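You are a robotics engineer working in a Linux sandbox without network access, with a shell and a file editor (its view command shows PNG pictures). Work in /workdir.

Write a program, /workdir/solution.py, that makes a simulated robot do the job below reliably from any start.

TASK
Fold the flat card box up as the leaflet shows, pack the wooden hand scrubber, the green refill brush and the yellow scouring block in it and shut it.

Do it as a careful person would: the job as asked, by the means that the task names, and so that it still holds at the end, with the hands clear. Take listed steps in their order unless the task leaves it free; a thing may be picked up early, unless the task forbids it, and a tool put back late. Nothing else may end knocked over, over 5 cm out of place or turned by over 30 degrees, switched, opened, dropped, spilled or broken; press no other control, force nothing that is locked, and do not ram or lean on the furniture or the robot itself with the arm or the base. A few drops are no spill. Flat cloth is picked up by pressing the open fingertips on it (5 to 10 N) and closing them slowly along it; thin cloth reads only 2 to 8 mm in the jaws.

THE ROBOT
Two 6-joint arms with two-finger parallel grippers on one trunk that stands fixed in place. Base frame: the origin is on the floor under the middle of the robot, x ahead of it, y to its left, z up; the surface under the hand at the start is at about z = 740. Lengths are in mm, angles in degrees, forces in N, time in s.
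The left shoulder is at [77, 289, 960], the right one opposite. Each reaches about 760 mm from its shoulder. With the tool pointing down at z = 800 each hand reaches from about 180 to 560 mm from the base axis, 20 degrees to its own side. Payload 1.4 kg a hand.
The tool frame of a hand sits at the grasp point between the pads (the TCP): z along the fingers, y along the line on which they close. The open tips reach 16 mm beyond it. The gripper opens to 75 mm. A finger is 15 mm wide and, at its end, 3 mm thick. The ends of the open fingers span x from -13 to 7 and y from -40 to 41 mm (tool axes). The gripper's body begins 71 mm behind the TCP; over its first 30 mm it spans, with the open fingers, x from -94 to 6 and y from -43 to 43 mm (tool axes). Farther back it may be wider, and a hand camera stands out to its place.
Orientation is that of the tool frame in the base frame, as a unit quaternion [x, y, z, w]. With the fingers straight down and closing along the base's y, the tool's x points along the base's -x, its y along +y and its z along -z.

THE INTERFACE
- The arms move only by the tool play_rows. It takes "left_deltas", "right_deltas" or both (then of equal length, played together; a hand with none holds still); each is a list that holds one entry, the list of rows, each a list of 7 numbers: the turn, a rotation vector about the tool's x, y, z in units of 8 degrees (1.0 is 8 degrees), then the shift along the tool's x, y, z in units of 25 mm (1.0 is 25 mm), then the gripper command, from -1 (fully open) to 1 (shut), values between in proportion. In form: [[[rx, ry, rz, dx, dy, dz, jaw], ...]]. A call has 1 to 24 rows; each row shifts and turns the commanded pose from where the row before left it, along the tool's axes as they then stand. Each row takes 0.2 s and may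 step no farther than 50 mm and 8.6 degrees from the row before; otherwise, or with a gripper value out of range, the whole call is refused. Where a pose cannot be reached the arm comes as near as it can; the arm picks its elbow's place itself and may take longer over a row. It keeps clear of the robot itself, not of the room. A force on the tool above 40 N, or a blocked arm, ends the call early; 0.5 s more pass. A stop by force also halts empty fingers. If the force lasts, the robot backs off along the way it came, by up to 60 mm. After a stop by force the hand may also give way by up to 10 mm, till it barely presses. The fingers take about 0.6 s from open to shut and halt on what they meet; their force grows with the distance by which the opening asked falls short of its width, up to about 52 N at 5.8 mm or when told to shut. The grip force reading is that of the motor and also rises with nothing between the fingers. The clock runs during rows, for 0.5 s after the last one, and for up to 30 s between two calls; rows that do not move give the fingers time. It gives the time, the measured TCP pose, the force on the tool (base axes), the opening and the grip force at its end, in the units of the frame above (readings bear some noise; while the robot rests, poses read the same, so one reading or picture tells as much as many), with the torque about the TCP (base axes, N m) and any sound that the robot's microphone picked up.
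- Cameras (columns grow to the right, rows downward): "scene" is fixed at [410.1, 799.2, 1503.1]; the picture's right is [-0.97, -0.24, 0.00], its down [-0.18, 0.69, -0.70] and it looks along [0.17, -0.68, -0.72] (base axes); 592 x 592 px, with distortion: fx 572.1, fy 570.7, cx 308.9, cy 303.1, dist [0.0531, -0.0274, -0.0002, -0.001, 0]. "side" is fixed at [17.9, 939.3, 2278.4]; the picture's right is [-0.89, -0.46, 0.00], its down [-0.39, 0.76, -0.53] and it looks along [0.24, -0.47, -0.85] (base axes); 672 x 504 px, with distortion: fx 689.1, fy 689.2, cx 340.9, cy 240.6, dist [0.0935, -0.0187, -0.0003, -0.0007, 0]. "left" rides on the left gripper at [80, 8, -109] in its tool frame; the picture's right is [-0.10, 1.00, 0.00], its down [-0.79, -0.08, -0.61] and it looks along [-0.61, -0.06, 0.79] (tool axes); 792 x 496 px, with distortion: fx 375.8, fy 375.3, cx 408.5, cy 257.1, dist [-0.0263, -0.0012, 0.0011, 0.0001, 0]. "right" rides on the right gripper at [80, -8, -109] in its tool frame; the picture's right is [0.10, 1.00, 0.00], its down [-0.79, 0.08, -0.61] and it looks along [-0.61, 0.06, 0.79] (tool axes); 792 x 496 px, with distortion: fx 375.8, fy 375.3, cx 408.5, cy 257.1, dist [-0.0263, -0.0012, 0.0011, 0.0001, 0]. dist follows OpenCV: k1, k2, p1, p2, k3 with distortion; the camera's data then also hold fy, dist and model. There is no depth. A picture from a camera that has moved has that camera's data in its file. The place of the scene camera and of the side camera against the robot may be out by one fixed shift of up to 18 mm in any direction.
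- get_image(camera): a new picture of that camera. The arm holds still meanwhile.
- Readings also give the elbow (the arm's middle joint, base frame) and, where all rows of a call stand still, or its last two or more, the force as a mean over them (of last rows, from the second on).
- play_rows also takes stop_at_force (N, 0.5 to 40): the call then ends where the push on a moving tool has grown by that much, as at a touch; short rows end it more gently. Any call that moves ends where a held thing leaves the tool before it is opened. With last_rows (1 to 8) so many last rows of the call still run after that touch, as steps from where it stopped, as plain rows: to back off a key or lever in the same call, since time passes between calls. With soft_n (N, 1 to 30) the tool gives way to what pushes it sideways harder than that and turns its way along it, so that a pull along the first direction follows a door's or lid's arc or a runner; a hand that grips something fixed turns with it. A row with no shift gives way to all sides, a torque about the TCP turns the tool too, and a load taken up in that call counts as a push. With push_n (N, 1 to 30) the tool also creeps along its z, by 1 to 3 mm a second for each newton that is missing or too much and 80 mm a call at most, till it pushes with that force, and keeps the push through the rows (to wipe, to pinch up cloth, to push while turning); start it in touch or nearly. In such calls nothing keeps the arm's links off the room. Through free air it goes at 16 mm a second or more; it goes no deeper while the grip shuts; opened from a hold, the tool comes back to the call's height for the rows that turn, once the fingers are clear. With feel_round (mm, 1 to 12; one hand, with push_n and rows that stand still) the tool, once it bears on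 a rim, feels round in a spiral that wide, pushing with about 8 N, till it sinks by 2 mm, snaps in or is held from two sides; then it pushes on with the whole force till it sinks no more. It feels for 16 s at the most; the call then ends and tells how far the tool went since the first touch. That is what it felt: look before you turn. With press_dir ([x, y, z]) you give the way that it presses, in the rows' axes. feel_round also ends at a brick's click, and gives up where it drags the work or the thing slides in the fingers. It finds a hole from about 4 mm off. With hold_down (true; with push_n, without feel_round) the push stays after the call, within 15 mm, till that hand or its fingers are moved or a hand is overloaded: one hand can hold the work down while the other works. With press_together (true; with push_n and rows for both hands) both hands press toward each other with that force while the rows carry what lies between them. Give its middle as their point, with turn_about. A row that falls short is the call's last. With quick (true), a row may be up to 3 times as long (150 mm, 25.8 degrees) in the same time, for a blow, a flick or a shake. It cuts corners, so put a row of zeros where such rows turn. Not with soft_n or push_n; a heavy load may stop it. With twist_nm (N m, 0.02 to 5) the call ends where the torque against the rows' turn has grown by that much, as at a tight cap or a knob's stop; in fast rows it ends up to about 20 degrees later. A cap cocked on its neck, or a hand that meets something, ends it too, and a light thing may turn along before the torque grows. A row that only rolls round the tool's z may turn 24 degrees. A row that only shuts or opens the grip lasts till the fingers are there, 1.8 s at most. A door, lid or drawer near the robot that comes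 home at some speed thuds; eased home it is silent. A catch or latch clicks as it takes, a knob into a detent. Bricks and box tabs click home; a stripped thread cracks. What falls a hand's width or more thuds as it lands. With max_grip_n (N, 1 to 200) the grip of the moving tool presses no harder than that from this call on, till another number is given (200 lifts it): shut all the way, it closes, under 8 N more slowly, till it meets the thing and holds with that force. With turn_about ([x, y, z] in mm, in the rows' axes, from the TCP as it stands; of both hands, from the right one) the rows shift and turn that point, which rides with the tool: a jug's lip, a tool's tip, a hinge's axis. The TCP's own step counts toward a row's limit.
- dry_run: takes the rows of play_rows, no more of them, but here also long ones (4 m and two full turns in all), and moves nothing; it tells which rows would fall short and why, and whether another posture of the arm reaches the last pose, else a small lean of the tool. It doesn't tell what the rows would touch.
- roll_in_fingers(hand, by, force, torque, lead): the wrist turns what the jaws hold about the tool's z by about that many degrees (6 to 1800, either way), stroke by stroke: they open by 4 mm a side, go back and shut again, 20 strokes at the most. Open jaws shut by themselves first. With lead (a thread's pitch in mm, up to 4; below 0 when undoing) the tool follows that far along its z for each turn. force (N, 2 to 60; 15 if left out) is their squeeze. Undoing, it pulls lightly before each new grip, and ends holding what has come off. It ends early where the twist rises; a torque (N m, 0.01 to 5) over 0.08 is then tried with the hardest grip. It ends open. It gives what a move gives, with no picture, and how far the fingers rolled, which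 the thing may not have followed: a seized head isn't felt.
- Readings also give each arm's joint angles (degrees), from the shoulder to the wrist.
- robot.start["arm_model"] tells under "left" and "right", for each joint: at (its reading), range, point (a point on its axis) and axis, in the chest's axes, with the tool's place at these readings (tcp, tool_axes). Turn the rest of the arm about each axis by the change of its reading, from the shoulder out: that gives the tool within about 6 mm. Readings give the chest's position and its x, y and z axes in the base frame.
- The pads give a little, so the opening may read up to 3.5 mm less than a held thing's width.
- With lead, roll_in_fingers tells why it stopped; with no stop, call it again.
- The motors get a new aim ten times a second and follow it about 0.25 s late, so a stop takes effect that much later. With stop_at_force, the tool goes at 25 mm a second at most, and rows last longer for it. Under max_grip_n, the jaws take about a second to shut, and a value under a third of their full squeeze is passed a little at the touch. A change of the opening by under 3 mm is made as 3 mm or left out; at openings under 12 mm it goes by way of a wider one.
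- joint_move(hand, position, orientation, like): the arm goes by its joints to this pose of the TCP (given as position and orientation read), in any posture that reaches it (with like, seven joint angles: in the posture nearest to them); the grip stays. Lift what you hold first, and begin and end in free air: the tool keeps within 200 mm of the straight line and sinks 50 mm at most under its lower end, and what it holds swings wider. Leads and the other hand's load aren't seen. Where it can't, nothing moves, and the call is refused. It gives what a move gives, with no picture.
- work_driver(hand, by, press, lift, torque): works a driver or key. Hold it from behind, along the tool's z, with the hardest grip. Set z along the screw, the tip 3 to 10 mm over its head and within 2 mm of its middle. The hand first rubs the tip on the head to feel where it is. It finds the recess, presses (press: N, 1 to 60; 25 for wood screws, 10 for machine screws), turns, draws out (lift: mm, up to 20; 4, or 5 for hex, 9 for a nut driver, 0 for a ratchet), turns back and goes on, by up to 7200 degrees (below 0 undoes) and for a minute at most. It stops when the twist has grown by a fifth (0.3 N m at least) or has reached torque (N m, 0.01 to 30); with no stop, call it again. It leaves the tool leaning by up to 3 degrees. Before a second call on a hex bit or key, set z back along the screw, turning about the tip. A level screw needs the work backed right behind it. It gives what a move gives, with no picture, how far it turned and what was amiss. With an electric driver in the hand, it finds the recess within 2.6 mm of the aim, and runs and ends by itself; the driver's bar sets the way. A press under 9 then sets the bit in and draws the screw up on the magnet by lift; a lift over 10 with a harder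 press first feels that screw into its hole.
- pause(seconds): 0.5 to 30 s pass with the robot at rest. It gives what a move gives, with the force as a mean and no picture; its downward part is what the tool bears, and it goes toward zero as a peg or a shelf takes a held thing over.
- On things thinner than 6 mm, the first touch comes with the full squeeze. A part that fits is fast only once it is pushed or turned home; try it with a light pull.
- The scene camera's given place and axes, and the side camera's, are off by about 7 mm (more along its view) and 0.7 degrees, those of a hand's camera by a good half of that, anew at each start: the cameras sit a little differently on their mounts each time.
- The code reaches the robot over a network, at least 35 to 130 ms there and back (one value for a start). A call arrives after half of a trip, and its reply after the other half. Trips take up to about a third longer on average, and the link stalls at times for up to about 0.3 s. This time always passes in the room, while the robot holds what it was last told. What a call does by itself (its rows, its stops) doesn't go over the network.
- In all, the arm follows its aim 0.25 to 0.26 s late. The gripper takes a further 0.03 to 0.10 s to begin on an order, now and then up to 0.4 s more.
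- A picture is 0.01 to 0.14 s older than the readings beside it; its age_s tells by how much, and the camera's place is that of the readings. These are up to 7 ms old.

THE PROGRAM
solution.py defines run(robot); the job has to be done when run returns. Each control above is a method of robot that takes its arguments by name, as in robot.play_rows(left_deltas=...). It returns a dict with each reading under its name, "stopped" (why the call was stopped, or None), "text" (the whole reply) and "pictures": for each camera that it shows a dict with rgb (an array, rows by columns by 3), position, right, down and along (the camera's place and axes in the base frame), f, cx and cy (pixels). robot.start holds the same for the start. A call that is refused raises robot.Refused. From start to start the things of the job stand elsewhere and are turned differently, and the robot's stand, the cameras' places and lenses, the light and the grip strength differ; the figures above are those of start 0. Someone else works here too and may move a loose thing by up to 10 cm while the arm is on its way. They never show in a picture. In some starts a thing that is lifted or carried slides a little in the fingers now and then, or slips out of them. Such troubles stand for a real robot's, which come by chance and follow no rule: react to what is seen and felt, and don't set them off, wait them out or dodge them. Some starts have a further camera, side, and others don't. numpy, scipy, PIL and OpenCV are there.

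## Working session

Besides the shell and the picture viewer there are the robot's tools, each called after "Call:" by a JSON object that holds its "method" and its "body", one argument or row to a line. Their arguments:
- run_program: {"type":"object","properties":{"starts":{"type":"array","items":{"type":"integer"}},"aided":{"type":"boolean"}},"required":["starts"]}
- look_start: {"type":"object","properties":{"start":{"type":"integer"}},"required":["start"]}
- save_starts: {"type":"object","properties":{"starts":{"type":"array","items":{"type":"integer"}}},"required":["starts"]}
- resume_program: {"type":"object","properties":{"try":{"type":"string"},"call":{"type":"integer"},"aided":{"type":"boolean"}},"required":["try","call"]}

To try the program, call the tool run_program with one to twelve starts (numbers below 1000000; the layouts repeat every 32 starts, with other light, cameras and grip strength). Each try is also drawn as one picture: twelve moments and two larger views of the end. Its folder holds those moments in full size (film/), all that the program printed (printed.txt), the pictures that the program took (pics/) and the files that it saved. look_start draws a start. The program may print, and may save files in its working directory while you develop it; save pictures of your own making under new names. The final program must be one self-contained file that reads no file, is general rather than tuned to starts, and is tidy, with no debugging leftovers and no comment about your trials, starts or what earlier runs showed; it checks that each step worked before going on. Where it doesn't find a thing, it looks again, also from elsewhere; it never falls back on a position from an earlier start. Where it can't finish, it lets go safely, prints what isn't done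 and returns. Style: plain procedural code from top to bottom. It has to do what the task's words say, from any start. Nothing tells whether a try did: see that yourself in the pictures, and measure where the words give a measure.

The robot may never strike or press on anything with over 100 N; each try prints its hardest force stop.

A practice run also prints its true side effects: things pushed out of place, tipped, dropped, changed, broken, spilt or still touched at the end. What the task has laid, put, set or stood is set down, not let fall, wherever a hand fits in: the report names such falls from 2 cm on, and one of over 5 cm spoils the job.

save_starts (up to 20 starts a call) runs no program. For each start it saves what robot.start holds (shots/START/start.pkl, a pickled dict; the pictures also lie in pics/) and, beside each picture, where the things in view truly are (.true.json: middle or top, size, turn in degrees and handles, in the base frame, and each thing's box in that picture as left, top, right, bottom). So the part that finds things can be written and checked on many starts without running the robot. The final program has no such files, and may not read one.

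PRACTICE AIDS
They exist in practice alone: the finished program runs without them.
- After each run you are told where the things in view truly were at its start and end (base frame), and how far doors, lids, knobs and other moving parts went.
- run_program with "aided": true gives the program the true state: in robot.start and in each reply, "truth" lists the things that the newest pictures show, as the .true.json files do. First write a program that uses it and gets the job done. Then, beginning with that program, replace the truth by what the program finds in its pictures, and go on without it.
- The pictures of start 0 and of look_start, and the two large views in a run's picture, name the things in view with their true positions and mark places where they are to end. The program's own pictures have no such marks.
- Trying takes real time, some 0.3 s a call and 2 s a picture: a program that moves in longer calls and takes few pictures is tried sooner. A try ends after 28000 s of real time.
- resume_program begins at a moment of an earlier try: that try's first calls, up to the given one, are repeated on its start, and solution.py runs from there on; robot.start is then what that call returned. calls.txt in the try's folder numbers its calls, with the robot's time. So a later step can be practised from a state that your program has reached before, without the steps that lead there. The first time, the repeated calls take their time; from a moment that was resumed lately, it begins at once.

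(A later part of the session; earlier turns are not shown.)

```bash
cd /workdir/dev; cat a_geom.py b_move.py
```

```text
import cv2
import numpy as np
from scipy.ndimage import map_coordinates
from scipy.optimize import least_squares
from scipy.spatial.transform import Rotation

HANDS = ('left', 'right')
SIDE = {'left': 1, 'right': -1}
OTHER = {'left': 'right', 'right': 'left'}
TABLE = 740.
S = {}  # what is known so far: the robot, each hand, the box


class Setback(Exception):
    """A step did not work."""


# ---------------------------------------------------------------- poses (4 x 4, any batch shape)

def vec(*parts):
    return np.stack(np.broadcast_arrays(*[np.asarray(p, float) for p in parts]), -1)


def shift(t):
    t = np.asarray(t, float)
    T = np.zeros(t.shape[:-1] + (4, 4)) + np.eye(4)
    T[..., :3, 3] = t
    return T


def turn(v):
    """Rotation by a rotation vector in degrees."""
    v = np.radians(v)
    T = shift(0 * v)
    T[..., :3, :3] = Rotation.from_rotvec(v.reshape(-1, 3)).as_matrix().reshape(v.shape + (3,))
    return T


def turn_of(T):
    return np.degrees(Rotation.from_matrix(T[:3, :3]).as_rotvec())


def axis_turn(i, j, angle):
    a = np.radians(angle)
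    T = np.zeros(np.shape(a) + (4, 4)) + np.eye(4)
    T[..., i, i] = T[..., j, j] = np.cos(a)
    T[..., j, i] = np.sin(a)
    T[..., i, j] = -np.sin(a)
    return T


def rx(angle):
    return axis_turn(1, 2, angle)


def ry(angle):
    return axis_turn(2, 0, angle)


def rz(angle):
    return axis_turn(0, 1, angle)


def inv(T):
    return np.linalg.inv(T)


def apply(T, X):
    """Carries the points X (n x 3, or one) by T."""
    X = np.asarray(X, float)
    t = T[..., :3, 3] if X.ndim == 1 else T[..., None, :3, 3]
    return X @ np.swapaxes(T[..., :3, :3], -1, -2) + t


def between(A, B, t):
    t = np.asarray(t, float)[..., None]
    return shift(t * (B - A)[:3, 3]) @ A @ turn(t * turn_of(inv(A) @ B))


def nudge(x, about):
    return shift(x[:3] + about) @ turn(x[3:6]) @ shift(-about)


def norm(v):
    return np.linalg.norm(v, axis=-1)


def cosd(a):
    return np.cos(np.radians(a))


def sind(a):
    return np.sin(np.radians(a))


def atand(y, x):
    return np.degrees(np.arctan2(y, x))


def wrap(a):
    return (a + 180) % 360 - 180


DOWN = ry(180)


# ---------------------------------------------------------------- the arm

LIMITS = np.array([[-148, 173], [-88, 118], [25, 175], [-88, 88], [2, 178], [-118, 118]], float)
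UPPER, FORE, WRIST, TOOL = 264., np.array([245., 0, 60]), 74., np.array([44., 0, 166.25])
FRICTION = np.array([.42, 1.3, .9, .85, .85, .65])  # degrees of lag at which a joint starts to move
STIFFNESS = np.radians([80, 80, 80, 10, 10, 10]) * 1000  # N mm a degree
FLEX = .1  # share of a load's deflection that the links add to the motors'
TIP = np.array([1.3, 0, 15.5])  # between the fingertips, tool frame


def shoulder(h):
    return np.array([60., 300 * SIDE[h], 960])


def links(h, q):
    """Frames of the six joints and of the TCP."""
    s, q = SIDE[h], np.moveaxis(np.asarray(q, float), -1, 0)
    F = [shift(shoulder(h)) @ rz(-s * q[0])]
    F.append(F[-1] @ shift([20, 0, 0]) @ ry(q[1]))
    F.append(F[-1] @ shift([0, 0, UPPER]) @ ry(q[2] - 90))
    F.append(F[-1] @ shift(FORE) @ ry(q[3] - 90))
    F.append(F[-1] @ shift([0, 0, -WRIST]) @ rx(s * (q[4] - 90)))
    F.append(F[-1] @ rz(s * q[5]))
    return F + [F[-1] @ DOWN @ shift(TOOL)]


def fk(h, q):
    return links(h, q)[6]


def jacobian(h, q, point):
    """Shift (mm) and turn of a point of the tool for each radian of each joint."""
    F, s = links(h, q), SIDE[h]
    axes = [f[..., :3, i] * k for f, i, k in zip(F, (2, 1, 1, 1, 0, 2), (-s, 1, 1, 1, s, s))]
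    shifts = [np.cross(axis, apply(F[6], point) - f[..., :3, 3]) for f, axis in zip(F, axes)]
    return np.concatenate([np.stack(shifts, -1), np.stack(axes, -1)], -2)


def ik(h, T):
    s, w = SIDE[h], apply(T, -TOOL) - shoulder(h)
    heading = atand(w[..., 1], w[..., 0])
    L = rz(-heading) @ T
    roll = np.degrees(np.arcsin(np.clip(L[..., 1, 2], -1, 1)))
    pitch = atand(-L[..., 0, 2], -L[..., 2, 2])
    out = norm(w[..., :2]) - 20 + WRIST * sind(pitch)
    up = w[..., 2] + WRIST * cosd(pitch)
    d, fore = np.hypot(out, up), norm(FORE)
    q2 = atand(out, up) - np.degrees(np.arccos(np.clip((UPPER**2 + d * d - fore**2) / (2 * UPPER * d), -1, 1)))
    elbow = np.degrees(np.arccos(np.clip((UPPER**2 + fore**2 - d * d) / (2 * UPPER * fore), -1, 1)))
    q3 = 180 + atand(FORE[2], FORE[0]) - elbow - np.maximum(d - UPPER - fore, 0)
    M = rx(-roll) @ ry(-pitch) @ L @ DOWN
    return vec(-s * heading, q2, q3, pitch + 180 - q2 - q3, 90 + s * roll, s * atand(M[..., 1, 0], M[..., 0, 0]))


def margin(q):
    return np.minimum(q - LIMITS[:, 0], LIMITS[:, 1] - q).min(-1)


def true_pose(h, q=None, cal=None):
    """Where the TCP really is. cal holds the joints' offsets and the shifts of shoulder and tool."""
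    cal = S[h]['cal'] if cal is None else cal
    q = S[h]['q'] - FLEX * S[h]['load'] if q is None else q
    return shift(cal[6:9]) @ fk(h, q + cal[:6]) @ shift(cal[9:])


def joints(h, T):
    cal = S[h]['cal']
    return ik(h, shift(-cal[6:9]) @ T @ shift(-cal[9:])) - cal[:6]


# ---------------------------------------------------------------- moving

def read_pose(h):
    T = shift(S['reply'][h + '_position'])
    T[:3, :3] = Rotation.from_quat(S['reply'][h + '_orientation']).as_matrix()
    return T


def read(reply):
    """Takes in a reply; the pose reading refines the rounded joint angles."""
    S['reply'] = reply
    for h in HANDS:
        q = np.delete(reply[h + '_joint angles'], 2)
        T, T0 = read_pose(h), fk(h, q)
        miss = np.r_[(T - T0)[:3, 3], np.radians(turn_of(T @ inv(T0)))]
        weight = np.repeat([10, 1000], 3)
        A = np.vstack([np.radians(jacobian(h, q, np.zeros(3))) * weight[:, None], np.eye(6) * 30])
        S[h]['q'] = q + np.linalg.lstsq(A, np.r_[miss * weight, np.zeros(6)], rcond=None)[0]


def relax(h):
    """Commands the pose in which the arm stands: after a stop its last command is unknown."""
    hand, reply = S[h], S['reply']
    hand['command'], hand['load'] = hand['q'].copy(), np.zeros(6)
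    try:
        read(S['robot'].joint_move(hand=h, position=list(reply[h + '_position']),
                                   orientation=list(reply[h + '_orientation']), like=list(reply[h + '_joint angles'])))
    except S['robot'].Refused as e:
        print('REFUSED', e)


def send(h, commands, gaps=None):
    """Plays joint commands, one a row (more where the step is long), with the openings in mm."""
    hand, rows = S[h], []
    for i, q in enumerate(commands):
        q = np.clip(q, LIMITS[:, 0] - [0, 0, 9, 0, 0, 0], LIMITS[:, 1])
        step = inv(fk(h, hand['command'])) @ fk(h, q)
        n = int(max(norm(step[:3, 3]) / 42, norm(turn_of(step)) / 7.5)) + 1
        T = fk(h, np.linspace(hand['command'], q, n + 1))
        hand['command'] = q
        if gaps is not None:
            hand['gap'] = float(gaps[min(i, len(gaps) - 1)])
        for step in inv(T[:-1]) @ T[1:]:
            rows.append(np.r_[turn_of(step) / 8, step[:3, 3] / 25, 1 - hand['gap'] / 37.5].tolist())
    for i in range(0, len(rows), 24):
        read(S['robot'].play_rows(**{h + '_deltas': [rows[i:i + 24]]}))
        if S['reply']['stopped'] or 'out of reach' in S['reply']['text']:
            print('STOP', S['reply']['stopped'], [l for l in S['reply']['text'].split('\n') if 'out of reach' in l])
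            relax(h)
            raise Setback(f'the {h} arm was held up')


def load_for(h, q, force, point=TIP):
    """The joints' deflection with which a point of the tool pushes with this force."""
    return np.asarray(force, float) @ jacobian(h, q, point)[..., :3, :] / STIFFNESS


def follow(h, path, gaps=None, load=0., tail=2):
    """Runs through joint positions, with the lag of friction and of a load added in advance."""
    hand, commands = S[h], []
    last = hand['q'] - FLEX * hand['load']
    drag = np.clip((hand['command'] - hand['q'] - hand['load']) / FRICTION, -1, 1)
    loads = np.broadcast_to(load, np.shape(path))
    for q, hand['load'] in zip(path, loads):
        drag = np.clip(drag + (q - last) / .15, -1, 1)
        commands.append(q + FRICTION * drag + (1 + FLEX) * hand['load'])
        last = q
    send(h, commands + commands[-1:] * tail, gaps)


def settle(h, q):
    """Takes out what is left of the lag, in free air."""
    hand = S[h]
    for _ in range(4):
        if norm(apply(fk(h, q), TIP) - apply(fk(h, hand['q']), TIP)) < 1.2:
            break
        miss, lag = q - hand['q'], hand['command'] - hand['q']
        command = np.where(lag * np.sign(miss) > .75 * FRICTION, hand['command'] + .9 * miss,
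                           q + .85 * FRICTION * np.sign(miss))
        send(h, [np.where(np.abs(miss) < .08, hand['command'], command)] * 2)


def line(h, T, step=15):
    A = true_pose(h)
    n = int(max(norm((T - A)[:3, 3]) / step, norm(turn_of(inv(A) @ T)) / 6)) + 1
    return joints(h, between(A, T, np.arange(1, n + 1) / n))


def go(h, T, step=15, gap=None, force=(0, 0, 0), point=TIP, exact=False):
    """Moves along a straight line; a force builds up on the way, an earlier one fades."""
    path = line(h, T, step)
    load = np.linspace(S[h]['load'], load_for(h, path[-1], force, point), len(path) + 1)[1:]
    follow(h, path, None if gap is None else [gap], load)
    if exact:
        settle(h, path[-1])


def servo(h, poses, gaps=None, most=12., gain=.8, point=TIP):
    """Moves through poses against a load, which is learnt from the lag and kept under most (N)."""
    path = joints(h, poses).reshape(-1, 6)
    follow(h, path, gaps, S[h]['load'], tail=1)
    miss = path[-1] - (S[h]['q'] - FLEX * S[h]['load'])
    load = S[h]['load'] + gain * miss
    J = jacobian(h, path[-1], point) * np.repeat([1, 30], 3)[:, None]
    force = norm(np.linalg.lstsq(J.T, load * STIFFNESS, rcond=1e-3)[0][:3])
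    S[h]['next'] = load * min(1, most / (force + 1e-6))
    follow(h, path[-1:], None, S[h]['next'], tail=1)
    return force


def set_gap(h, gap):
    send(h, [S[h]['command']] * 5, [gap])
```

```bash
cd /workdir/dev; cat c_model.py d_fold.py
```

```text
# ---------------------------------------------------------------- the box
# Box frame: origin under the middle of the base, y toward the lid, z up. A panel has a parent, the
# direction in which it leaves its crease on the flat blank, the crease's distance and an outline.

CARD = 3.


def mirrored(half):
    return half + [(-x, y) for x, y in half[::-1]]


PANELS = {
    'base': (None, (0, 0), 0, mirrored([(96.5, -76.6), (96.5, 76.4)])),
    'front wall': ('base', (0, -1), 76.6, mirrored([(97, -129.8), (97, -76.6)])),
    'wall top': ('front wall', (0, -1), 129.8, mirrored([(94.5, -136.6), (94.5, -129.8)])),
    'inner wall': ('wall top', (0, -1), 136.6, mirrored([(93, -187.3), (94.3, -136.6)])),
    'back wall': ('base', (0, 1), 76.4, mirrored([(97, 76.4), (97, 129.3)])),
    'lid': ('back wall', (0, 1), 129.3, mirrored([(92, 129.3), (92, 272.2)])),
    'lid flap': ('lid', (0, 1), 272.2, mirrored([(88, 272.2), (77, 317)])),
}
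for hand_name in HANDS:
    sx = -SIDE[hand_name]
    for part, parent, way, crease, outline in (
            ('side', 'base', (sx, 0), 96.5, [(96.5, -74), (150, -74), (150, 74), (96.5, 74)]),
            ('front ear', hand_name + ' side', (0, -1), 73.2,
             [(100, -132), (139.5, -132), (148, -112.5), (148, -73.2), (100, -73.2)]),
            ('back ear', hand_name + ' side', (0, 1), 73.2,
             [(100, 73.2), (148, 73.2), (148, 112.5), (139.5, 132), (100, 132)]),
            ('lid wing', 'lid', (sx, 0), 92,
             [(92, 132), (103, 137), (115, 147), (126, 160), (133, 172), (137, 185), (137, 248), (92, 265)])):
        PANELS[hand_name + ' ' + part] = (parent, way, crease, [(sx * x, y) for x, y in outline[::sx]])


def box_pose(place=None):
    x, y, yaw = S['box'] if place is None else place
    return shift([x, y, TABLE]) @ rz(yaw)


def crease_frame(name):
    """On the flat blank: x out along the panel, z up, the crease along y."""
    _, (dx, dy), distance, _ = PANELS[name]
    return rz(atand(dy, dx)) @ shift([distance, 0, CARD / 2])


def panel_poses(angles):
    """For each panel, what carries it from the flat blank to its place in the box frame."""
    poses = {'base': np.eye(4)}
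    for name, (parent, *_) in PANELS.items():
        if parent:
            C = crease_frame(name)
            poses[name] = poses[parent] @ C @ ry(-angles[name]) @ inv(C)
    return poses


def hinge(name, angles=None):
    """The crease frame of a panel in the base frame, as its parent now stands."""
    return box_pose() @ panel_poses(angles or S['angles'])[PANELS[name][0]] @ crease_frame(name)


# ---------------------------------------------------------------- clearance (the arm as a set of balls)

FINGER_SECTIONS = [(15.5, -4.2, 6.8, 2.4), (-13, -26, 8.6, 7), (-29, -38.5, 9, 12), (-47, -62, 10, 19),
                   (-64, -94, 10, 27)]  # z, least x, most x, thickness
TIP_BALLS = 18  # the first balls are those of the fingers' ends


def finger_section(z):
    sections = np.array(FINGER_SECTIONS[::-1])
    return [np.interp(z, sections[:, 0], sections[:, i]) for i in (1, 2, 3)]


def tool_balls(h, gap):
    balls = []
    for z, n in ((12, 3), (0, 3), (-13, 3), (-28, 3), (-45, 4), (-63, 5)):
        x0, x1, thick = finger_section(z)
        r = thick / 2 + .5
        balls += [(x, s * (gap + thick) / 2, z, r) for x in np.linspace(x0 + r, x1 - r, n) for s in (1, -1)]
    balls += [(x, y, -87, 18) for x in (-78, -44, -10) for y in (-27, 0, 27)]
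    balls += [(-44, 0, z, 31) for z in (-115, -145, -175)]
    balls += [(x, 0, -120, 8) for x in (0, 20, 40, 60)] + [(87, 8 * SIDE[h], -117, 18)]
    return np.array(balls)


def arm_balls(h, q, gap):
    """Middles and radii."""
    F = links(h, q + S[h]['cal'][:6])
    parts = [(F[6], tool_balls(h, gap)), (F[4], [(64, 0, 0, 37)]), (F[3], [(0, 0, 0, 44)]),
             (F[2], [(0, 0, 0, 50)] + [(x, 0, 60, 38) for x in (40, 90, 140, 190)]),
             (F[1], [(0, 0, z, 42) for z in (70, 135, 200)])]
    middles = np.concatenate([apply(T, np.array(b)[:, :3]) for T, b in parts], -2)
    return middles + S[h]['cal'][6:9], np.concatenate([np.array(b)[:, 3] for _, b in parts])


def box_distance(points, angles, skip=()):
    least = np.full(points.shape[:-1], 1e3)
    for name, T in panel_poses(angles).items():
        if name not in skip:
            outline = np.array(PANELS[name][3])
            low, high = np.r_[outline.min(0), 0], np.r_[outline.max(0), CARD]
            X = apply(inv(box_pose() @ T), points)
            least = np.minimum(least, norm(X - np.clip(X, low, high)))
    return least


def room_distance(points):
    """To the table and to the plate that carries the arms."""
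    plate = np.hypot(np.maximum(points[..., 0] - 135, 0), np.maximum(np.abs(points[..., 2] - 871) - 25, 0))
    return np.minimum(points[..., 2] - TABLE, plate)


def arm_distance(points, balls):
    middles, radii = balls
    squared = (points**2).sum(-1)[..., None] - 2 * points @ middles.T + (middles**2).sum(-1)
    return (np.sqrt(np.maximum(squared, 0)) - radii).min(-1)


def other_arm(h):
    return arm_balls(OTHER[h], S[OTHER[h]]['q'], S[OTHER[h]]['gap'])


def clearance(h, q, gap, angles, other, skip=(), tips=True):
    """Least distance of the arm from box, room and other arm; with tips False the fingers' ends may touch."""
    middles, radii = arm_balls(h, q, gap)
    near = np.minimum(box_distance(middles, angles, skip), room_distance(middles)) - radii
    if not tips:
        near = near[..., TIP_BALLS:]
    apart = (arm_distance(middles, other) - radii).min(-1) - 12 if other else 1e3
    return np.minimum(near.min(-1), apart)


def search(score, low, high):
    """The best set of parameters within bounds, and its score; score takes many sets at once."""
    rng = np.random.default_rng(0)
    low, high = np.array(low, float), np.array(high, float)
    X = rng.uniform(low, high, (500, len(low)))
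    for spread in (.15, .08, .04, .02):
        best = X[np.argsort(-score(X))[:8]]
        X = np.vstack([best, np.clip(np.repeat(best, 15, 0) + rng.normal(0, spread, (120, len(low))) * (high - low),
                                     low, high)])
    scores = score(X)
    return X[scores.argmax()], scores.max()


def merit(q, clear, wanted=12):
    """0 where the joints and the clearance leave enough to spare, about -1 where they leave nothing."""
    return np.minimum(margin(q) / 10 - 1, 0) + np.minimum(clear / wanted - 1, 0)


def sweep(q0, q1, speed):
    return np.linspace(q0, q1, int(np.abs(q1 - q0).max() / speed) + 2)[1:]


def travel(h, goal, gap=None):
    """Takes the arm through free air to these joint angles, by a detour where need be."""
    start, other = S[h]['q'], other_arm(h)
    gaps = {S[h]['gap'], S[h]['gap'] if gap is None else gap}
    rng = np.random.default_rng(0)

    def clear(q):
        return np.min([clearance(h, q, g, S['angles'], other) for g in gaps], 0)

    t = np.linspace(0, 1, 25)[:, None]
    wanted = np.minimum(np.minimum(clear(start) - 2 + 150 * t[:, 0], clear(goal) - 2 + 150 * t[::-1, 0]), 25)
    routes = [np.broadcast_to(start, (25, 6)) + t * (goal - start)]
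    for size in (4, 8, 16, 30, 45):
        if (clear(routes[0]) >= wanted).all():
            break
        bends = rng.normal(0, size, (2, 60, 1, 6))
        tries = routes[0] + 6 * t * (1 - t) * (bends[0] * t + bends[1] * (1 - t))
        tries = np.concatenate([routes[0][None], np.clip(tries, LIMITS[:, 0] + 2, LIMITS[:, 1] - 2)])
        length = norm(np.diff(tries, axis=1)).sum(1)
        routes = tries[np.argsort(length / 100 - np.minimum(clear(tries) - wanted, 0).min(1))]
    if (clear(routes[0]) - wanted).min() < -8:
        print('TRAVEL tight', h, (clear(routes[0]) - wanted).min())
    route = routes[0]
    along = np.r_[0, np.cumsum(np.abs(np.diff(route, axis=0)).max(1) + 1e-6)]
    n = int(along[-1] / 5) + 3
    at = along[-1] * (.6 * np.arange(1, n + 1) / n + .4 * sind(90 * np.arange(1, n + 1) / n)**2)
    follow(h, vec(*[np.interp(at, along, joint) for joint in route.T]), None if gap is None else [gap])


def park(h):
    travel(h, np.array([-30, 0, 95, 70, 90, 0.]))


# ---------------------------------------------------------------- folding

def leaning(P):
    """Tool orientations from rows of (lean toward x, lean toward y, roll): where the wrist goes."""
    return turn(vec(-P[..., 1], P[..., 0], 0)) @ rz(P[..., 2]) @ DOWN


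def backed(T, distance):
    return T @ shift([0, 0, -distance])


def with_angle(name, angle):
    return {**S['angles'], name: angle}


def swept_balls(h, poses, gap, force=(0, 0, 0)):
    """The room that an arm takes in these poses, and where it is commanded to be to push with this force."""
    q = joints(h, poses)
    middles, radii = arm_balls(h, np.vstack([q, q + load_for(h, q, force)]), gap)
    return middles.reshape(-1, 3), np.tile(radii, len(middles))


def plan_hold(h, other, states, low=(-70, -50), high=(70, 50), aim=(0, 0)):
    """A pose in which the shut fingertips press on the base, clear of the other arm and of the panels."""
    def poses(P):
        return box_pose() @ shift(vec(P[..., 3], P[..., 4], CARD)) @ leaning(P) @ shift(-TIP)

    def score(P):
        q, above = joints(h, poses(P)), joints(h, backed(poses(P), 70))
        clear = np.min([clearance(h, q, 0, angles, None, tips=False) for angles in states]
                       + [box_distance(apply(poses(P), TIP), angles, ['base']) - 6 for angles in states], 0)
        middles, radii = arm_balls(h, np.array([q, q + load_for(h, q, (0, 0, -20))]), 0)
        apart = (arm_distance(middles, other) - radii).min((0, 2))
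        return (merit(q, np.minimum(clear, apart / 2)) + merit(above, 99) - (norm(P[:, :2]) / 100)**2
                - (norm(P[:, 3:] - aim) / 250)**2)

    best, value = search(score, (-50, -50, -180, *low), (50, 50, 180, *high))
    if value < -.5: print('hold', h, best.round(), round(value, 2))
    return poses(best), value


def hold(h, T, force):
    travel(h, joints(h, backed(T, 70)), 0)
    go(h, backed(T, 6), exact=True)
    go(h, T, step=2, force=(0, 0, -force))
    S[h]['holds'] = T


def let_go(h):
    T = S[h].pop('holds')
    go(h, shift([0, 0, 4]) @ T, step=2)
    go(h, backed(T, 70))


def finger_points(gap):
    points = []
    for z in np.arange(15.5, -45, -2):
        x0, x1, thick = finger_section(z)
        points += [(x, s * y, z) for x in np.linspace(x0, x1, 4) for y in (gap / 2, gap / 2 + thick) for s in (1, -1)]
    return np.array(points)


def pushed_angle(name, T, points):
    """The angle to which these points of the tool, at pose T, push a panel from its outer face."""
    X = apply(inv(hinge(name)) @ T, points)
    r = np.hypot(X[:, 0], X[:, 2])
    outline = apply(inv(crease_frame(name)), np.c_[PANELS[name][3], np.zeros(len(PANELS[name][3]))])
    contour = outline[:, :2].astype(np.float32)
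    on = [cv2.pointPolygonTest(contour, (float(a), float(b)), False) >= 0 for a, b in zip(r, X[:, 1])]
    angles = (atand(X[:, 2], X[:, 0]) + 90) % 360 - 90 + atand(CARD / 2, r)
    return angles[on].max() if any(on) else None


def arc(name, angles, radius, along):
    """Points on the outer face of a panel as it folds."""
    a = np.asarray(angles, float)
    return apply(hinge(name), vec(radius * cosd(a) + 1.5 * sind(a), along, radius * sind(a) - 1.5 * cosd(a)))


def push_to(h, name, pose_at, start, goal, finger, most=10):
    """Pushes a panel round with the tool at pose_at(angle) till it stands at the goal."""
    points = finger_points(S[h]['gap'])
    points = points[points[:, 1] * finger[1] >= 0]
    aim, lead = start, 0
    for _ in range(16):
        step = np.clip(goal - aim - lead, -3, 20 if goal - aim - lead > 30 else 10)
        force = servo(h, pose_at(aim + step * np.array([.33, .67, 1])), most=most, point=finger)
        aim += step
        got = pushed_angle(name, true_pose(h), points)
        lead = (pushed_angle(name, pose_at(aim), points) or aim) - aim
        print(' [%.0f %s %.0fN]' % (aim, got and round(got), force), end='')
        if got is not None and got > goal - 1.5:
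            break
    print()
    return aim


def ease_off(h, poses):
    follow(h, joints(h, poses), load=np.linspace(S[h]['load'], 0, len(poses) + 1)[1:])


def plan_tool(h, name, facing, spots, gap, low, high, ideal):
    """The best fixed orientation in which a fingertip reaches these (angle of the panel, point) spots.
    The parameters are the wrist's lean toward facing and across it, and the roll, which repeats at 180."""
    heading = rz(atand(facing[1], facing[0]))

    def fingertip(P):
        return TIP + vec(0, -np.sign(sind(P[..., 2] + 180 * (P[..., 3] > 0))) * gap / 2, 0)

    def poses(P, points):
        R = heading @ rx(-P[..., 1]) @ ry(P[..., 0]) @ rz(P[..., 2] + 180 * (P[..., 3] > 0)) @ DOWN
        return shift(points) @ R @ shift(-fingertip(P))

    def score(P):
        total = -(((P[:, :2] - ideal) / 70)**2).sum(1)
        for angle, point in spots:
            q = joints(h, poses(P, point))
            total += merit(q, clearance(h, q, gap, with_angle(name, angle), None, tips=False), 5) / 2
        return total

    best, value = search(score, (*low, -1), (*high, 1))
    if value < -.3: print('tool', h, name, best.round(), round(value, 2))
    return (lambda points: poses(best, points)), fingertip(best)


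UP = np.array([0, 0, 1.])


def pry(h, name, at, finger, edge, path, push):
    """Raises a flat panel: the finger bears on its edge and takes it along by friction."""
    inward = -hinge(name)[:3, 0]
    travel(h, joints(h, at(edge - 4 * inward + 45 * UP)), 75)
    go(h, at(edge - 4 * inward + 5 * UP), exact=True)
    go(h, at(edge - 4 * inward - 2 * UP))
    go(h, at(edge - UP), force=push * inward, point=finger)
    q = joints(h, at(path))
    follow(h, q, load=load_for(h, q, push * inward, finger))
    show('pried', h, h, finger)
    go(h, at(path[-1] - 30 * inward), step=8)


def join(*balls):
    return [np.concatenate(b) for b in zip(*balls)]


def rest_after(angle):
    """Where a crease springs back to."""
    return max(0, (angle - 18) * 2 / 3)


def plan_pinch(h, name, spot, approach, goal):
    """How the hand best takes a panel by its faces near spot (flat blank) to turn it toward the goal.
    The parameters: the way the fingers point in the panel's plane, their roll, and how far it turns."""
    start, centre = S['angles'][name], apply(inv(crease_frame(name)), [*spot, CARD / 2])
    way = crease_frame(name)[:2, :2].T @ approach
    C = hinge(name)

    def poses(P, angle):
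        return (C @ ry(-angle) @ shift(centre) @ rz(atand(way[0], -way[1]) + P[..., 0]) @ rx(90)
                @ rz(180 * (P[..., 1] > 0)) @ shift(-TIP))

    def score(P):
        q = joints(h, poses(P, start + (P[:, 2] - start) * np.linspace(0, 1, 7)[:, None]))
        total = merit(q, 99).min(0) - 3 * (np.abs(np.diff(q, axis=0)).max((0, 2)) > 60)
        total += merit(q, clearance(h, q, CARD, S['angles'], None, skip=[name], tips=False), 4).min(0)
        entry = joints(h, backed(poses(P, start), 45))
        total += merit(entry, clearance(h, entry, 36, S['angles'], None), 4)
        return total - (P[:, 0] / 90)**2 - np.abs(goal - P[:, 2]) / 150 - .15 * (np.abs(goal - P[:, 2]) > 1)

    best, value = search(score, (-40, -1, start), (40, 1, goal + 20))
    return value, h, (lambda angle: poses(best, np.asarray(angle, float))), min(best[2], goal)


def pinch_fold(h, name, pose_at, goal):
    start, rest = S['angles'][name], rest_after(goal)
    travel(h, joints(h, backed(pose_at(start), 45)), 36)
    go(h, pose_at(start), exact=True)
    set_gap(h, 0)
    print('gap', S['reply'][h + '_finger_gap'])
    follow(h, joints(h, pose_at(np.linspace(start, goal, int(abs(goal - start) / 7) + 2))))
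    show('over %d' % goal, h, h, take=False)
    follow(h, joints(h, pose_at(np.linspace(goal, rest, int(abs(goal - rest) / 7) + 2))))
    set_gap(h, 30)
    go(h, backed(pose_at(rest), 45))
    S['angles'][name] = rest
    show('done', h, h)
```

```bash
cd /workdir/dev; cat harness.py e9.py; echo ------; cat e10.py; echo -----; cat mock.py mk.sh ck.sh sheet.py
```

```text
import os, pickle
np.set_printoptions(suppress=True, linewidth=200, precision=1)
def snap(cam):
    g=S['robot'].get_image(camera=cam); S['truth']={t['name']:t for t in g.get('truth',[])}
    return g['pictures'][cam]
def checkpoint(name):
    r=S['robot'].pause(seconds=.5); read(r)
    pickle.dump({k:v for k,v in S.items() if k not in('robot','reply')},open(f'ck_{name}.pkl','wb')); print('CHECKPOINT',name,r['t'])
def restore(robot,path):
    S.update(pickle.load(open('/workdir/runs/'+path,'rb'))); S['robot']=robot
    for h in HANDS:
        H=S[h]
        if 'qc' in H: H['command']=H.pop('qc'); H['gap']=(1-H.pop('jaw'))*37.5; H['load']=H.get('load',0)+np.zeros(6)
    S.setdefault('angles',{n:0. for n in PANELS})
    if type(robot).__name__=='Mock': robot.mock_sync(S)
    read(robot.start)
SHORT={'left side':'LS','right side':'RS','left front ear':'LF','right front ear':'RF','left back ear':'LB','right back ear':'RB','front wall':'FW','wall top':'WT','inner wall':'IW','back wall':'BW','lid':'LID','lid flap':'FL','left lid wing':'LW','right lid wing':'RW'}
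def show(tag,h=None,cam='scene',tip=TIP,take=True):
    o=tag
    if cam:
        pic=snap(cam); T=S['truth']
        k=len([f for f in os.listdir('.') if f.startswith('s') and f.endswith('.png')])
        cv2.imwrite('s%02d_%s.png'%(k,tag.replace(' ','_')),pic['rgb'][...,::-1])
        b=T.get('flat card box')
        if b: o+=' box %s %s t%s'%([int(v) for v in b['centre']],b['yaw'],b['tilt'])
        now={n:T['flat card box '+n]['now'] for n in SHORT if 'flat card box '+n in T}
        o+=' '+' '.join('%s=%.0f'%(SHORT[n],v) for n,v in now.items() if abs(v)>.9)
        if take and type(S['robot']).__name__!='Mock': 
            S['angles'].update(now)
            if b and b['tilt']<2 and (norm(np.array(b['centre'][:2])-S['box'][:2])>2.5 or abs(wrap(b['yaw']-S['box'][2]))>1.2): S['box']=np.array([*b['centre'][:2],b['yaw']]); o+=' MOVED'
    if h: o+=' tip %s F %s'%(apply(inv(box_pose())@true_pose(h),tip).round(1),(box_pose()[:3,:3].T@np.array(S['reply'][h+'_wrist_force'])).round(1))
    print(o)

def fold_side(h):
    name, o = h + ' side', OTHER[h]
    out = hinge(name)[:3, 0]
    lift, finger = plan_tool(h, name, out, [(0, arc(name, 0, 58, 0)), (50, arc(name, 50, 56, 0))], 75, (5, -35, 90), (5, 35, 90), (5, 0))
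    spots = [(12, arc(name, 3, 60, 0)), (90, arc(name, 90, 43, 0)), (138, arc(name, 138, 43, 0))]
    shove, finger2 = plan_tool(h, name, out, spots, 75, (35, -35, 90), (50, 35, 90), (45, 0))
    work = join(swept_balls(h, lift(arc(name, [0, 45], 54, 0)), 75, -12 * out), swept_balls(h, shove(np.array([p for _, p in spots[1:]])), 75, -5 * out))
    T, _ = plan_hold(o, work, [S['angles'], with_angle(name, 145)])
    park(h); hold(o, T, 20)
    pry(h, name, lift, finger, arc(name, 0, 53.5, 0), arc(name, np.arange(3, 43, 4), 53.5, 0), 12)
    pose_at = lambda a: shove(arc(name, a, np.interp(a, [5, 50], [49, 43]), 0))
    go(h, shove(arc(name, 10, 66, 0))); show('set', h, h, finger2)
    go(h, shove(arc(name, 5, 60, 0)), exact=True)
    go(h, pose_at(5), step=4)
    aim = push_to(h, name, pose_at, 5, 138, finger2); show('over', h, h, finger2)
    ease_off(h, pose_at(np.linspace(aim, 65, 8)))
    go(h, shift(40 * UP) @ true_pose(h)); S['angles'][name] = 80; show('done', h, h, finger2)


def fold_ear(name):
    s = np.sign(PANELS[name][3][0][0]); t = PANELS[name][1][1]
    for _ in range(3):
        if S['angles'][name] > 84: break
        plans = []
        for h in HANDS:
            value, h, pose_at, goal = plan_pinch(h, name, (126 * s, 106 * t), (-s, 0), 153)
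            if value < -2: continue
            poses = pose_at(np.linspace(S['angles'][name], goal, 5))
            T, v = plan_hold(OTHER[h], join(swept_balls(h, poses, 30), swept_balls(h, backed(poses, 45), 30)), [S['angles'], with_angle(name, goal)], (-60, -40), (60, 40))
            plans.append((value + v, h, pose_at, goal, T))
        _, h, pose_at, goal, T = max(plans, key=lambda p: p[0]); print('==', name, h, round(goal), round(_, 2))
        hold(OTHER[h], T, 12)
        pinch_fold(h, name, pose_at, goal)
        park(h); let_go(OTHER[h]); park(OTHER[h])

def run(robot):
    restore(robot, '009_start12/ck_cal.pkl')
    for h in HANDS:
        fold_side(h); park(h); let_go(OTHER[h]); park(OTHER[h])
    show('sides'); checkpoint('sides')
    for h in HANDS:
        for e in (' front ear', ' back ear'): fold_ear(h + e)
    show('ears'); checkpoint('ears')
------
def run(robot):
    restore(robot, '009_start12/ck_cal.pkl')
    b=box_pose()
    print(sorted(k for k in robot.start))
    A=b@shift([-30,30,60])@leaning(np.array([-9,-2,101.]))@shift(-TIP)
    travel('left',joints('left',A),0); print(S['reply']['text'])
    R=lambda x:b@shift([x,0,60])@ry(5)@rz(90)@DOWN@shift(-TIP-[0,-37.5,0])
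    travel('right',joints('right',R(200)),75)
    for x in range(150,30,-12):
        q=joints('right',R(x)); send('right',[q,q])
        mid,rad=arm_balls('right',q,75); d=(arm_distance(mid,arm_balls('left',S['left']['command'],0))-rad)
        t=S['reply']['text']
        print(x,'gap %.0f ball %d'%(d.min(),d.argmin()),(S['right']['command']-S['right']['q']).round(1),len(t))
        if np.abs(S['right']['command']-S['right']['q']).max()>2.5: print(t); break
    go('right',R(200)); print((S['right']['command']-S['right']['q']).round(1))
    T=fk('right',joints('right',R(220)))
    r=robot.joint_move(hand='right',position=T[:3,3].tolist(),orientation=Rotation.from_matrix(T[:3,:3]).as_quat().tolist()); read(r); print(r['text'][:300]); print((joints('right',R(220))-S['right']['q']).round(1))
-----
import sys,pickle,os,numpy as np
from scipy.spatial.transform import Rotation as Rot
class Mock:
    class Refused(Exception): pass
    def __init__(s,n,g):
        s.g=g; s.start=pickle.load(open(f'/workdir/shots/{n}/start.pkl','rb')); s.r=dict(s.start); s.n=0; s.rows=0
        from vlib import truth
        s.T=list(truth(n).values()); s.start['truth']=s.T; s.c={}
        for h in g['HANDS']:
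            s.c[h]=g['shift'](s.r[h+'_position']); s.c[h][:3,:3]=Rot.from_quat(s.r[h+'_orientation']).as_matrix()
        s.q={h:g['ik'](h,s.c[h]) for h in s.c}
    def play_rows(s,**k):
        g=s.g; s.r=dict(s.r); s.n+=1; s.r['stopped']=None
        for h in s.c:
            for row in k.get(h+'_deltas',[[]])[0]:
                row=np.array(row); s.rows+=1; assert np.linalg.norm(row[3:6])<=2 and np.linalg.norm(row[:3])*8<=8.6 and abs(row[6])<=1
                s.c[h]=s.c[h]@g['shift'](row[3:6]*25)@g['turn'](row[:3]*8); q=g['ik'](h,s.c[h])
                if g['margin'](q)<0.01: print('MOCK: limit',h,q.round())
                s.q[h]=np.clip(s.q[h],q-g['FRICTION'],q+g['FRICTION']); s.r[h+'_finger_gap']=(1-row[6])*37.5
            T=g['fk'](h,s.q[h])
            s.r[h+'_position']=list(T[:3,3]);s.r[h+'_orientation']=list(Rot.from_matrix(T[:3,:3]).as_quat());s.r[h+'_joint angles']=list(np.insert(s.q[h],2,0))
        return s.r
    def mock_sync(s,S):
        for h in s.c: s.c[h]=s.g['fk'](h,S[h]['command']); s.q[h]=S[h]['q']
        s.start=s.play_rows()
    def pause(s,seconds): return s.r
    def get_image(s,camera): return dict(pictures=s.start['pictures'],truth=s.T)
if __name__=='__main__':
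    os.makedirs('/tmp/mock',exist_ok=True); os.chdir('/tmp/mock'); os.system('rm -f s*.png'); g={}; exec(open('/workdir/solution.py').read(),g); m=Mock(int(sys.argv[1]),g); g['run'](m); print('calls',m.n,'rows',m.rows)
#!/bin/bash
cd /workdir/dev; cat "$@" > ../solution.py; python3 -m py_compile ../solution.py
#!/bin/bash
# list checkpoints of a run with call numbers
d=$(ls -d /workdir/runs/$1*|head -1); grep CHECKPOINT $d/printed.txt | while read a n t; do echo "$d ck_$n call $(awk -v t=$t '$2==t{print $1}' $d/calls.txt|tail -1)"; done
import sys,glob,cv2,numpy as np
# usage: sheet.py run pattern [cols] [cellw] [x0 y0 x1 y1]
d=sorted(glob.glob('/workdir/runs/%s*'%sys.argv[1]))[0]; F=[]
for p in sys.argv[2].split(','): F+=sorted(glob.glob(d+'/'+p+'*.png'))
cols=int(sys.argv[3]) if len(sys.argv)>3 else 3; w=int(sys.argv[4]) if len(sys.argv)>4 else 520
ims=[]
for f in F:
    im=cv2.imread(f)
    if len(sys.argv)>5: x0,y0,x1,y1=map(int,sys.argv[5:9]); im=im[y0:y1,x0:x1]
    im=(255*(im/255.)**.75).astype(np.uint8); im=cv2.resize(im,(w,int(im.shape[0]*w/im.shape[1])),interpolation=cv2.INTER_CUBIC if w>im.shape[1] else cv2.INTER_AREA)
    cv2.putText(im,f.split('/')[-1][:-4],(4,16),0,.55,(0,255,255),1,cv2.LINE_AA); ims.append(im)
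h=max(i.shape[0] for i in ims); W=np.zeros((h*((len(ims)+cols-1)//cols),w*min(cols,len(ims)),3),np.uint8)
for k,im in enumerate(ims): W[k//cols*h:k//cols*h+im.shape[0],k%cols*w:k%cols*w+w]=im
cv2.imwrite('/tmp/a.png',W)
```

```bash
cd /workdir/dev; cat vis.py cal.py; echo; cat vlib.py top.py
```

```text
from scipy.ndimage import map_coordinates
from scipy.optimize import least_squares
TABLE=740.
def pose(R,t):
    T=np.eye(4); T[:3,:3]=R; T[:3,3]=t; return T
def apply(T,X): return np.asarray(X,float)@T[:3,:3].T+T[:3,3]
def inv(T): return pose(T[:3,:3].T,-T[:3,:3].T@T[:3,3])
def nudge(x,about=(0,0,0)):
    R=rotv(x[3:]); return pose(R,x[:3]+about-R@about)
def cam_pose(pic):
    return pose(Rot.from_matrix(np.array([pic['right'],pic['down'],pic['along']]).T).as_matrix(),pic['position'])
def project(pic,C,X):
    Y=(np.asarray(X,float)-C[:3,3])@C[:3,:3]; z=np.maximum(Y[...,2],1)
    x=np.clip(Y[...,0]/z,-2,2);y=np.clip(Y[...,1]/z,-2,2)
    k1,k2,p1,p2,k3=pic.get('dist',[0]*5)
    r2=x*x+y*y; rc=np.minimum(r2,2); g=1+k1*rc+k2*rc*rc+k3*rc**3
    return np.stack([pic['f']*(x*g+2*p1*x*y+p2*(r2+2*x*x))+pic['cx'],pic.get('fy',pic['f'])*(y*g+p1*(r2+2*y*y)+2*p2*x*y)+pic['cy']],-1)
def sample(im,uv): return map_coordinates(im,[uv[...,1],uv[...,0]],order=1,mode='nearest')
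def peak(d,ts):
    k=d.argmax(1); top=d.max(1)
    w=np.clip(d-.6*top[:,None],0,None)*(np.abs(ts-ts[k][:,None])<2.5)
    return (w*ts).sum(1)/(w.sum(1)+1e-9),top

FINGER=np.array([(10.43,65.19,-68.27),(8.59,44.35,-13.36),(8.06,39.81,14.79),(6.82,37.48,14.88),(-4.24,37.41,14.6),(-38.49,37.6,-29.45)])+[0,0,.6]
def fit_mount(pic,M0):
    spans=[np.linspace(.35,.9,8),np.linspace(.1,.92,8),np.array([.35,.65]),np.linspace(.2,.8,4),np.linspace(.05,.6,8)]
    P=np.vstack([FINGER[i]+t[:,None]*(FINGER[i+1]-FINGER[i]) for i,t in enumerate(spans)])
    T=np.vstack([np.tile(FINGER[i+1]-FINGER[i],(len(t),1)) for i,t in enumerate(spans)])
    sg=np.repeat([1,-1],len(P)); P=np.vstack([P,P*[1,-1,1]]); T=np.vstack([T,T*[1,-1,1]])
    gray=cv2.GaussianBlur(pic['rgb'].astype(np.float32).mean(2),(0,0),.7); x=np.zeros(6)
    for reach in (30,15,8,5,3,3):
        M=nudge(x,M0[:3,3])@M0
        u=project(pic,M,P); t=project(pic,M,P+T*.01)-u
        n=np.stack([-t[:,1],t[:,0]],1)*(sg/np.linalg.norm(t,axis=1))[:,None]
        ts=np.arange(-reach-1.5,reach+1.51,.25); v=sample(gray,u[:,None]+n[:,None]*ts[:,None])
        at,top=peak((v[:,12:]-v[:,:-12])*(v[:,:-12]<np.maximum(60,.6*v[:,12:])),ts[6:-6])
        seen=u+n*at[:,None]; ok=top>18
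        r=least_squares(lambda x:np.r_[((project(pic,nudge(x,M0[:3,3])@M0,P)-seen)*n).sum(1)*ok,x[:3]*.05,x[3:]*60],x,loss='cauchy',f_scale=max(.5,reach/6),x_scale=[1]*3+[.01]*3)
        x=r.x
    return nudge(x,M0[:3,3])@M0,np.mean(ok&(np.abs(r.fun[:-6])<.7))

# ---- blank outline
HALF=[(0,-187.3),(36,-187.3),(37,-190.4),(70,-190.4),(71,-187.3),(93,-187.3),(94.5,-130),(97,-130),(97,-76.5),(100,-76.5),(100,-132),(139.5,-132),(148,-112.5),(148,-74),(150,-74),(150,74),(148,74),(148,112.5),(139.5,132),(100,132),(100,76.5),(97,76.5),(97,129),(92,132),(103,137),(115,147),(126,160),(133,172),(137,185),(137,248),(93,265),(93,272),(88,272),(77,317),(0,317)]
def outline(step=6):
    P=[];N=[]
    for sg in (1,-1):
        for a,b in zip(HALF[:-1],HALF[1:]):
            a=np.array(a,float);b=np.array(b,float);L=np.linalg.norm(b-a)
            if L<12 or (abs(a[0]-b[0])<1 and 96<a[0]<101): continue
            t=(b-a)/L
            for s in np.arange(3,L-2,step):
                P.append([*((a+t*s)*[sg,1]),3]);N.append([sg*t[1],-t[0],0])
    return np.array(P),np.array(N)
def fit_blank(pic,C0,reaches=(40,30,20,12,8,5,3,3)):
    P,N=outline()
    im=cv2.GaussianBlur(pic['rgb'].astype(np.float32),(0,0),.7); f=im@np.array([.5,1,-1],np.float32); g=im.mean(2); x=np.zeros(6); ab=apply(C0,[0,0,150])
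    for reach in reaches:
        C=nudge(x,ab)@C0; u=project(pic,C,P); t=project(pic,C,P+np.cross([0,0,1],N))-u
        n=np.stack([-t[:,1],t[:,0]],1)/(np.linalg.norm(t,axis=1)[:,None]+1e-9); n*=np.sign((n*(project(pic,C,P+N)-u)).sum(1))[:,None]
        ts=np.arange(-reach-1.5,reach+1.51,.25); uv=u[:,None]+n[:,None]*ts[:,None]; v=sample(f,uv); gg=sample(g,uv)
        at,top=peak((v[:,:-12]-v[:,12:])*(gg[:,12:]>50),ts[6:-6]); seen=u+n*at[:,None]
        ok=(top>15)&((seen>3)&(seen<np.array(f.shape[::-1])-4)).all(1)
        r=least_squares(lambda x:np.r_[((project(pic,nudge(x,ab)@C0,P[ok])-seen[ok])*n[ok]).sum(1),x[:3]*.02,x[3:]*(100 if reach>10 else 5)],x,loss='cauchy',f_scale=max(.5,reach/5),x_scale=[1]*3+[.01]*3); x=r.x
    cov=np.linalg.inv(r.jac.T@r.jac)*.09
    return nudge(x,ab)@C0,(np.abs(r.fun[:-6])<.8).sum(),ok.sum(),np.sqrt(np.diag(cov))

# ---- true frame
def true_pose(h,q=None,cal=None):
    c=S[h]['cal'] if cal is None else cal
    p,R=fk(h,(S[h]['q'] if q is None else q)+c[:6])[:2]
    return pose(R,p+c[6:9]+R@c[9:12])
def joints(h,T):
    c=S[h]['cal']; q=ik(h,T[:3,3]-c[6:9]-T[:3,:3]@c[9:12],T[:3,:3])
    return None if q is None else q-c[:6]
def box_T(b): return pose(rz(b[2]),[b[0],b[1],TABLE])
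PRIOR=1/np.array([.6,.6,.6,3,2,3,12,12,8,1.5,1.5,1.5])
def calibrate(views):
    def res(x):
        B=box_T(x[24:]); o=[x[:12]*PRIOR,x[12:24]*PRIOR,(x[24:]-S['box0'])*[.1,.1,.3]]
        for h,q,T in views:
            A=true_pose(h,q,x[:12] if h=='left' else x[12:24]); W=B@T
            o+=[(A[:3,3]-W[:3,3])/1.2,np.degrees(logm(A[:3,:3]@W[:3,:3].T))/.35]
        return np.concatenate(o)
    r=least_squares(res,np.r_[S['left']['cal'],S['right']['cal'],S['box']],loss='soft_l1')
    S['left']['cal'],S['right']['cal'],S['box']=r.x[:12],r.x[12:24],r.x[24:]
    return r.fun[27:].reshape(-1,6)*[1.2,1.2,1.2,.35,.35,.35]

def load_cmd(h,q,F):
    if F is None: return 0
    return fk(h,q)[2][:3].T@np.asarray(F,float)/1000/KP
def follow(paths,jaws=None,force=None,tail=1,**kw):
    """paths: hand -> joint targets, one a row; friction is fed forward"""
    out={}; n=max(len(p) for p in paths.values())+tail
    for h,path in paths.items():
        last=S[h]['q']; F=(force or {}).get(h)
        s=np.clip((S[h]['qc']-last-S[h].get('load',0))/BAND,-1,1); out[h]=[]
        for k in range(n):
            q=path[min(k,len(path)-1)]
            s=np.clip(s+(q-last)/.15,-1,1); last=q
            S[h]['load']=load_cmd(h,q,F)
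            out[h].append(q+BAND*s+S[h]['load'])
    j={h:(list(v)+[v[-1]]*n)[:n] if np.ndim(v) else [v]*n for h,v in jaws.items()} if jaws else None
    return send(out,j,**kw)
def between(A,B,t):
    return pose(A[:3,:3]@rotv(logm(A[:3,:3].T@B[:3,:3])*t),A[:3,3]+(B[:3,3]-A[:3,3])*t)
def line(h,T,step=15,turn=6,start=None):
    A=true_pose(h) if start is None else start
    n=int(np.ceil(max(.01,np.linalg.norm(T[:3,3]-A[:3,3])/step,np.degrees(np.linalg.norm(logm(A[:3,:3].T@T[:3,:3])))/turn)))
    path=[joints(h,between(A,T,(k+1)/n)) for k in range(n)]
    assert all(margin(q)>-1 for q in path),('unreachable',h,T[:3,3],path[-1])
    return path
def sweep(h,q,speed=6):
    q0=S[h]['q']; n=max(2,int(np.ceil(np.abs(q-q0).max()/speed)))
    return [q0+(q-q0)*(k+1)/n for k in range(n)]
def settle(h,q,tol=1.2,tries=4):
    for _ in range(tries):
        if np.linalg.norm(fk(h,q)[0]-fk(h,S[h]['q'])[0])<tol: break
        e=q-S[h]['q']; lag=S[h]['qc']-S[h]['q']
        c=np.where(np.abs(e)<.08,S[h]['qc'],np.where(lag*np.sign(e)>.75*BAND,S[h]['qc']+e*.9,q+BAND*np.sign(e)*.85))
        send({h:[c,c]})
def go(h,T,step=15,jaw=None,exact=False,force=None):
    path=line(h,T,step); follow({h:path},None if jaw is None else {h:jaw},{h:force},tail=2)
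    if exact: settle(h,path[-1])
def tool_at(point,R,tip=(1.3,0,15.5)):
    """pose of the TCP that puts the tool point tip at point"""
    return pose(R,np.asarray(point,float)-R@np.asarray(tip,float))
def B(): return box_T(S['box'])
PARK=np.array([-30,0,95,70,90,0.])
def start_up(robot):
    e=np.zeros((1,6))
    init(robot)
    for h in HANDS: S[h]['cal']=np.zeros(12)
    b=[t for t in robot.start['truth'] if t['name']=='flat card box'][0]
    S['box0']=np.array([*b['centre'][:2],b['yaw']]); S['box']=S['box0'].copy()
    follow({h:sweep(h,PARK) for h in HANDS})
    views=[]
    for h in HANDS:
        best=0
        for at,yaw,tx,ty in (((0,30,110),0,0,0),((-70,-20,90),-60,-25,0),((70,60,90),60,-10,0),((0,110,100),20,-25,-25),((20,-60,80),-30,15,-20)):
            c=apply(B(),at); az=np.degrees(np.arctan2(c[1]-300*SIDE[h],c[0]-60))
            for lean in range(0,60,5):
                q=joints(h,pose(rz(az)@ry(ty-lean)@rx(tx*SIDE[h])@rz(yaw*SIDE[h])@DOWN,c))
                if margin(q)>6: break
            else: continue
            follow({h:sweep(h,q,7)},tail=2); pic=snap(h)
            if best<.95:
                M,sc=fit_mount(pic,inv(pose(*meas(h)[::-1]))@cam_pose(pic))
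                if sc>best: best,S[h]['mount']=sc,M
            C,ni,n,sd=fit_blank(pic,inv(B())@true_pose(h)@S[h]['mount'])
            if ni>.6*n and sd[:3].max()<1:
                views.append((h,S[h]['q'].copy(),C@inv(S[h]['mount']))); e=calibrate(views)
            else: print('bad view',h,ni,n,sd)
        follow({h:sweep(h,PARK,7)})
    print('cal',S['left']['cal'],S['right']['cal'],S['box'],len(views),'rms',np.sqrt((e**2).mean(0)))

import json,glob,pickle,numpy as np,cv2
def load(s): return pickle.load(open(f'/workdir/shots/{s}/start.pkl','rb'))
def truth(s):
    T={}
    for f in glob.glob(f'/workdir/shots/{s}/pics/*.true.json'):
        for t in json.load(open(f))['things']: T[t['name']]=t
    return T
def boxpose(T):
    b=T['flat card box']; c=np.array(b['centre'][:2])
    P=[np.array(T['flat card box '+n][k][:2])-c for n in ['front wall','wall top','inner wall','back wall','lid','lid flap'] if 'flat card box '+n in T for k in ('pivot','centre')]
    u=np.linalg.svd(np.array(P))[2][0]
    y0=np.radians(b['yaw']); ey=np.array([-np.sin(y0),np.cos(y0)])
    if u@ey<0:u=-u
    return c[0],c[1],np.arctan2(-u[0],u[1])
def proj(p,X):
    R=np.array([p['right'],p['down'],p['along']])
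    Y=(X-np.array(p['position']))@R.T
    x=Y[...,0]/Y[...,2];y=Y[...,1]/Y[...,2]
    k1,k2,p1,p2,k3=p.get('dist',[0]*5)
    r2=x*x+y*y; g=1+k1*r2+k2*r2*r2+k3*r2**3
    xd=x*g+2*p1*x*y+p2*(r2+2*x*x); yd=y*g+p1*(r2+2*y*y)+2*p2*x*y
    return np.stack([p['f']*xd+p['cx'],p.get('fy',p['f'])*yd+p['cy']],-1)
def rect(p,pose,xr=(-180,180),yr=(-220,350),k=2,z=743):
    xs=np.arange(xr[0],xr[1],1/k); ys=np.arange(yr[1],yr[0],-1/k)
    X,Y=np.meshgrid(xs,ys); c,s=np.cos(pose[2]),np.sin(pose[2])
    W=np.stack([pose[0]+c*X-s*Y,pose[1]+s*X+c*Y,np.full_like(X,z)],-1)
    uv=proj(p,W).astype(np.float32)
    return cv2.remap(p['rgb'],uv[...,0],uv[...,1],cv2.INTER_CUBIC)
import sys
from vlib import *
def top(n,cam,k=.36):
    s=load(n); p=s['pictures'][cam]
    xs=np.arange(1000,50,-1/k); ys=np.arange(750,-550,-1/k)
    Y,X=np.meshgrid(ys,xs); uv=proj(p,np.stack([X,Y,X*0+742],-1)).astype(np.float32)
    im=cv2.remap(p['rgb'][...,::-1],uv[...,0],uv[...,1],cv2.INTER_LINEAR); im=(255*(im/255.)**.7).astype(np.uint8)
    P=lambda x,y:(int((750-y)*k),int((1000-x)*k))
    for y in (300,-300): cv2.circle(im,P(60,y),int(530*k),(0,255,255),1)
    cv2.putText(im,str(n),(4,20),0,.7,(0,0,255),2)
    return im
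N=[int(a) for a in sys.argv[2:]]; ims=[top(n,sys.argv[1]) for n in N]
cv2.imwrite('/tmp/a.png',np.vstack([np.hstack(ims[i:i+4]) for i in range(0,len(ims),4)]))
```

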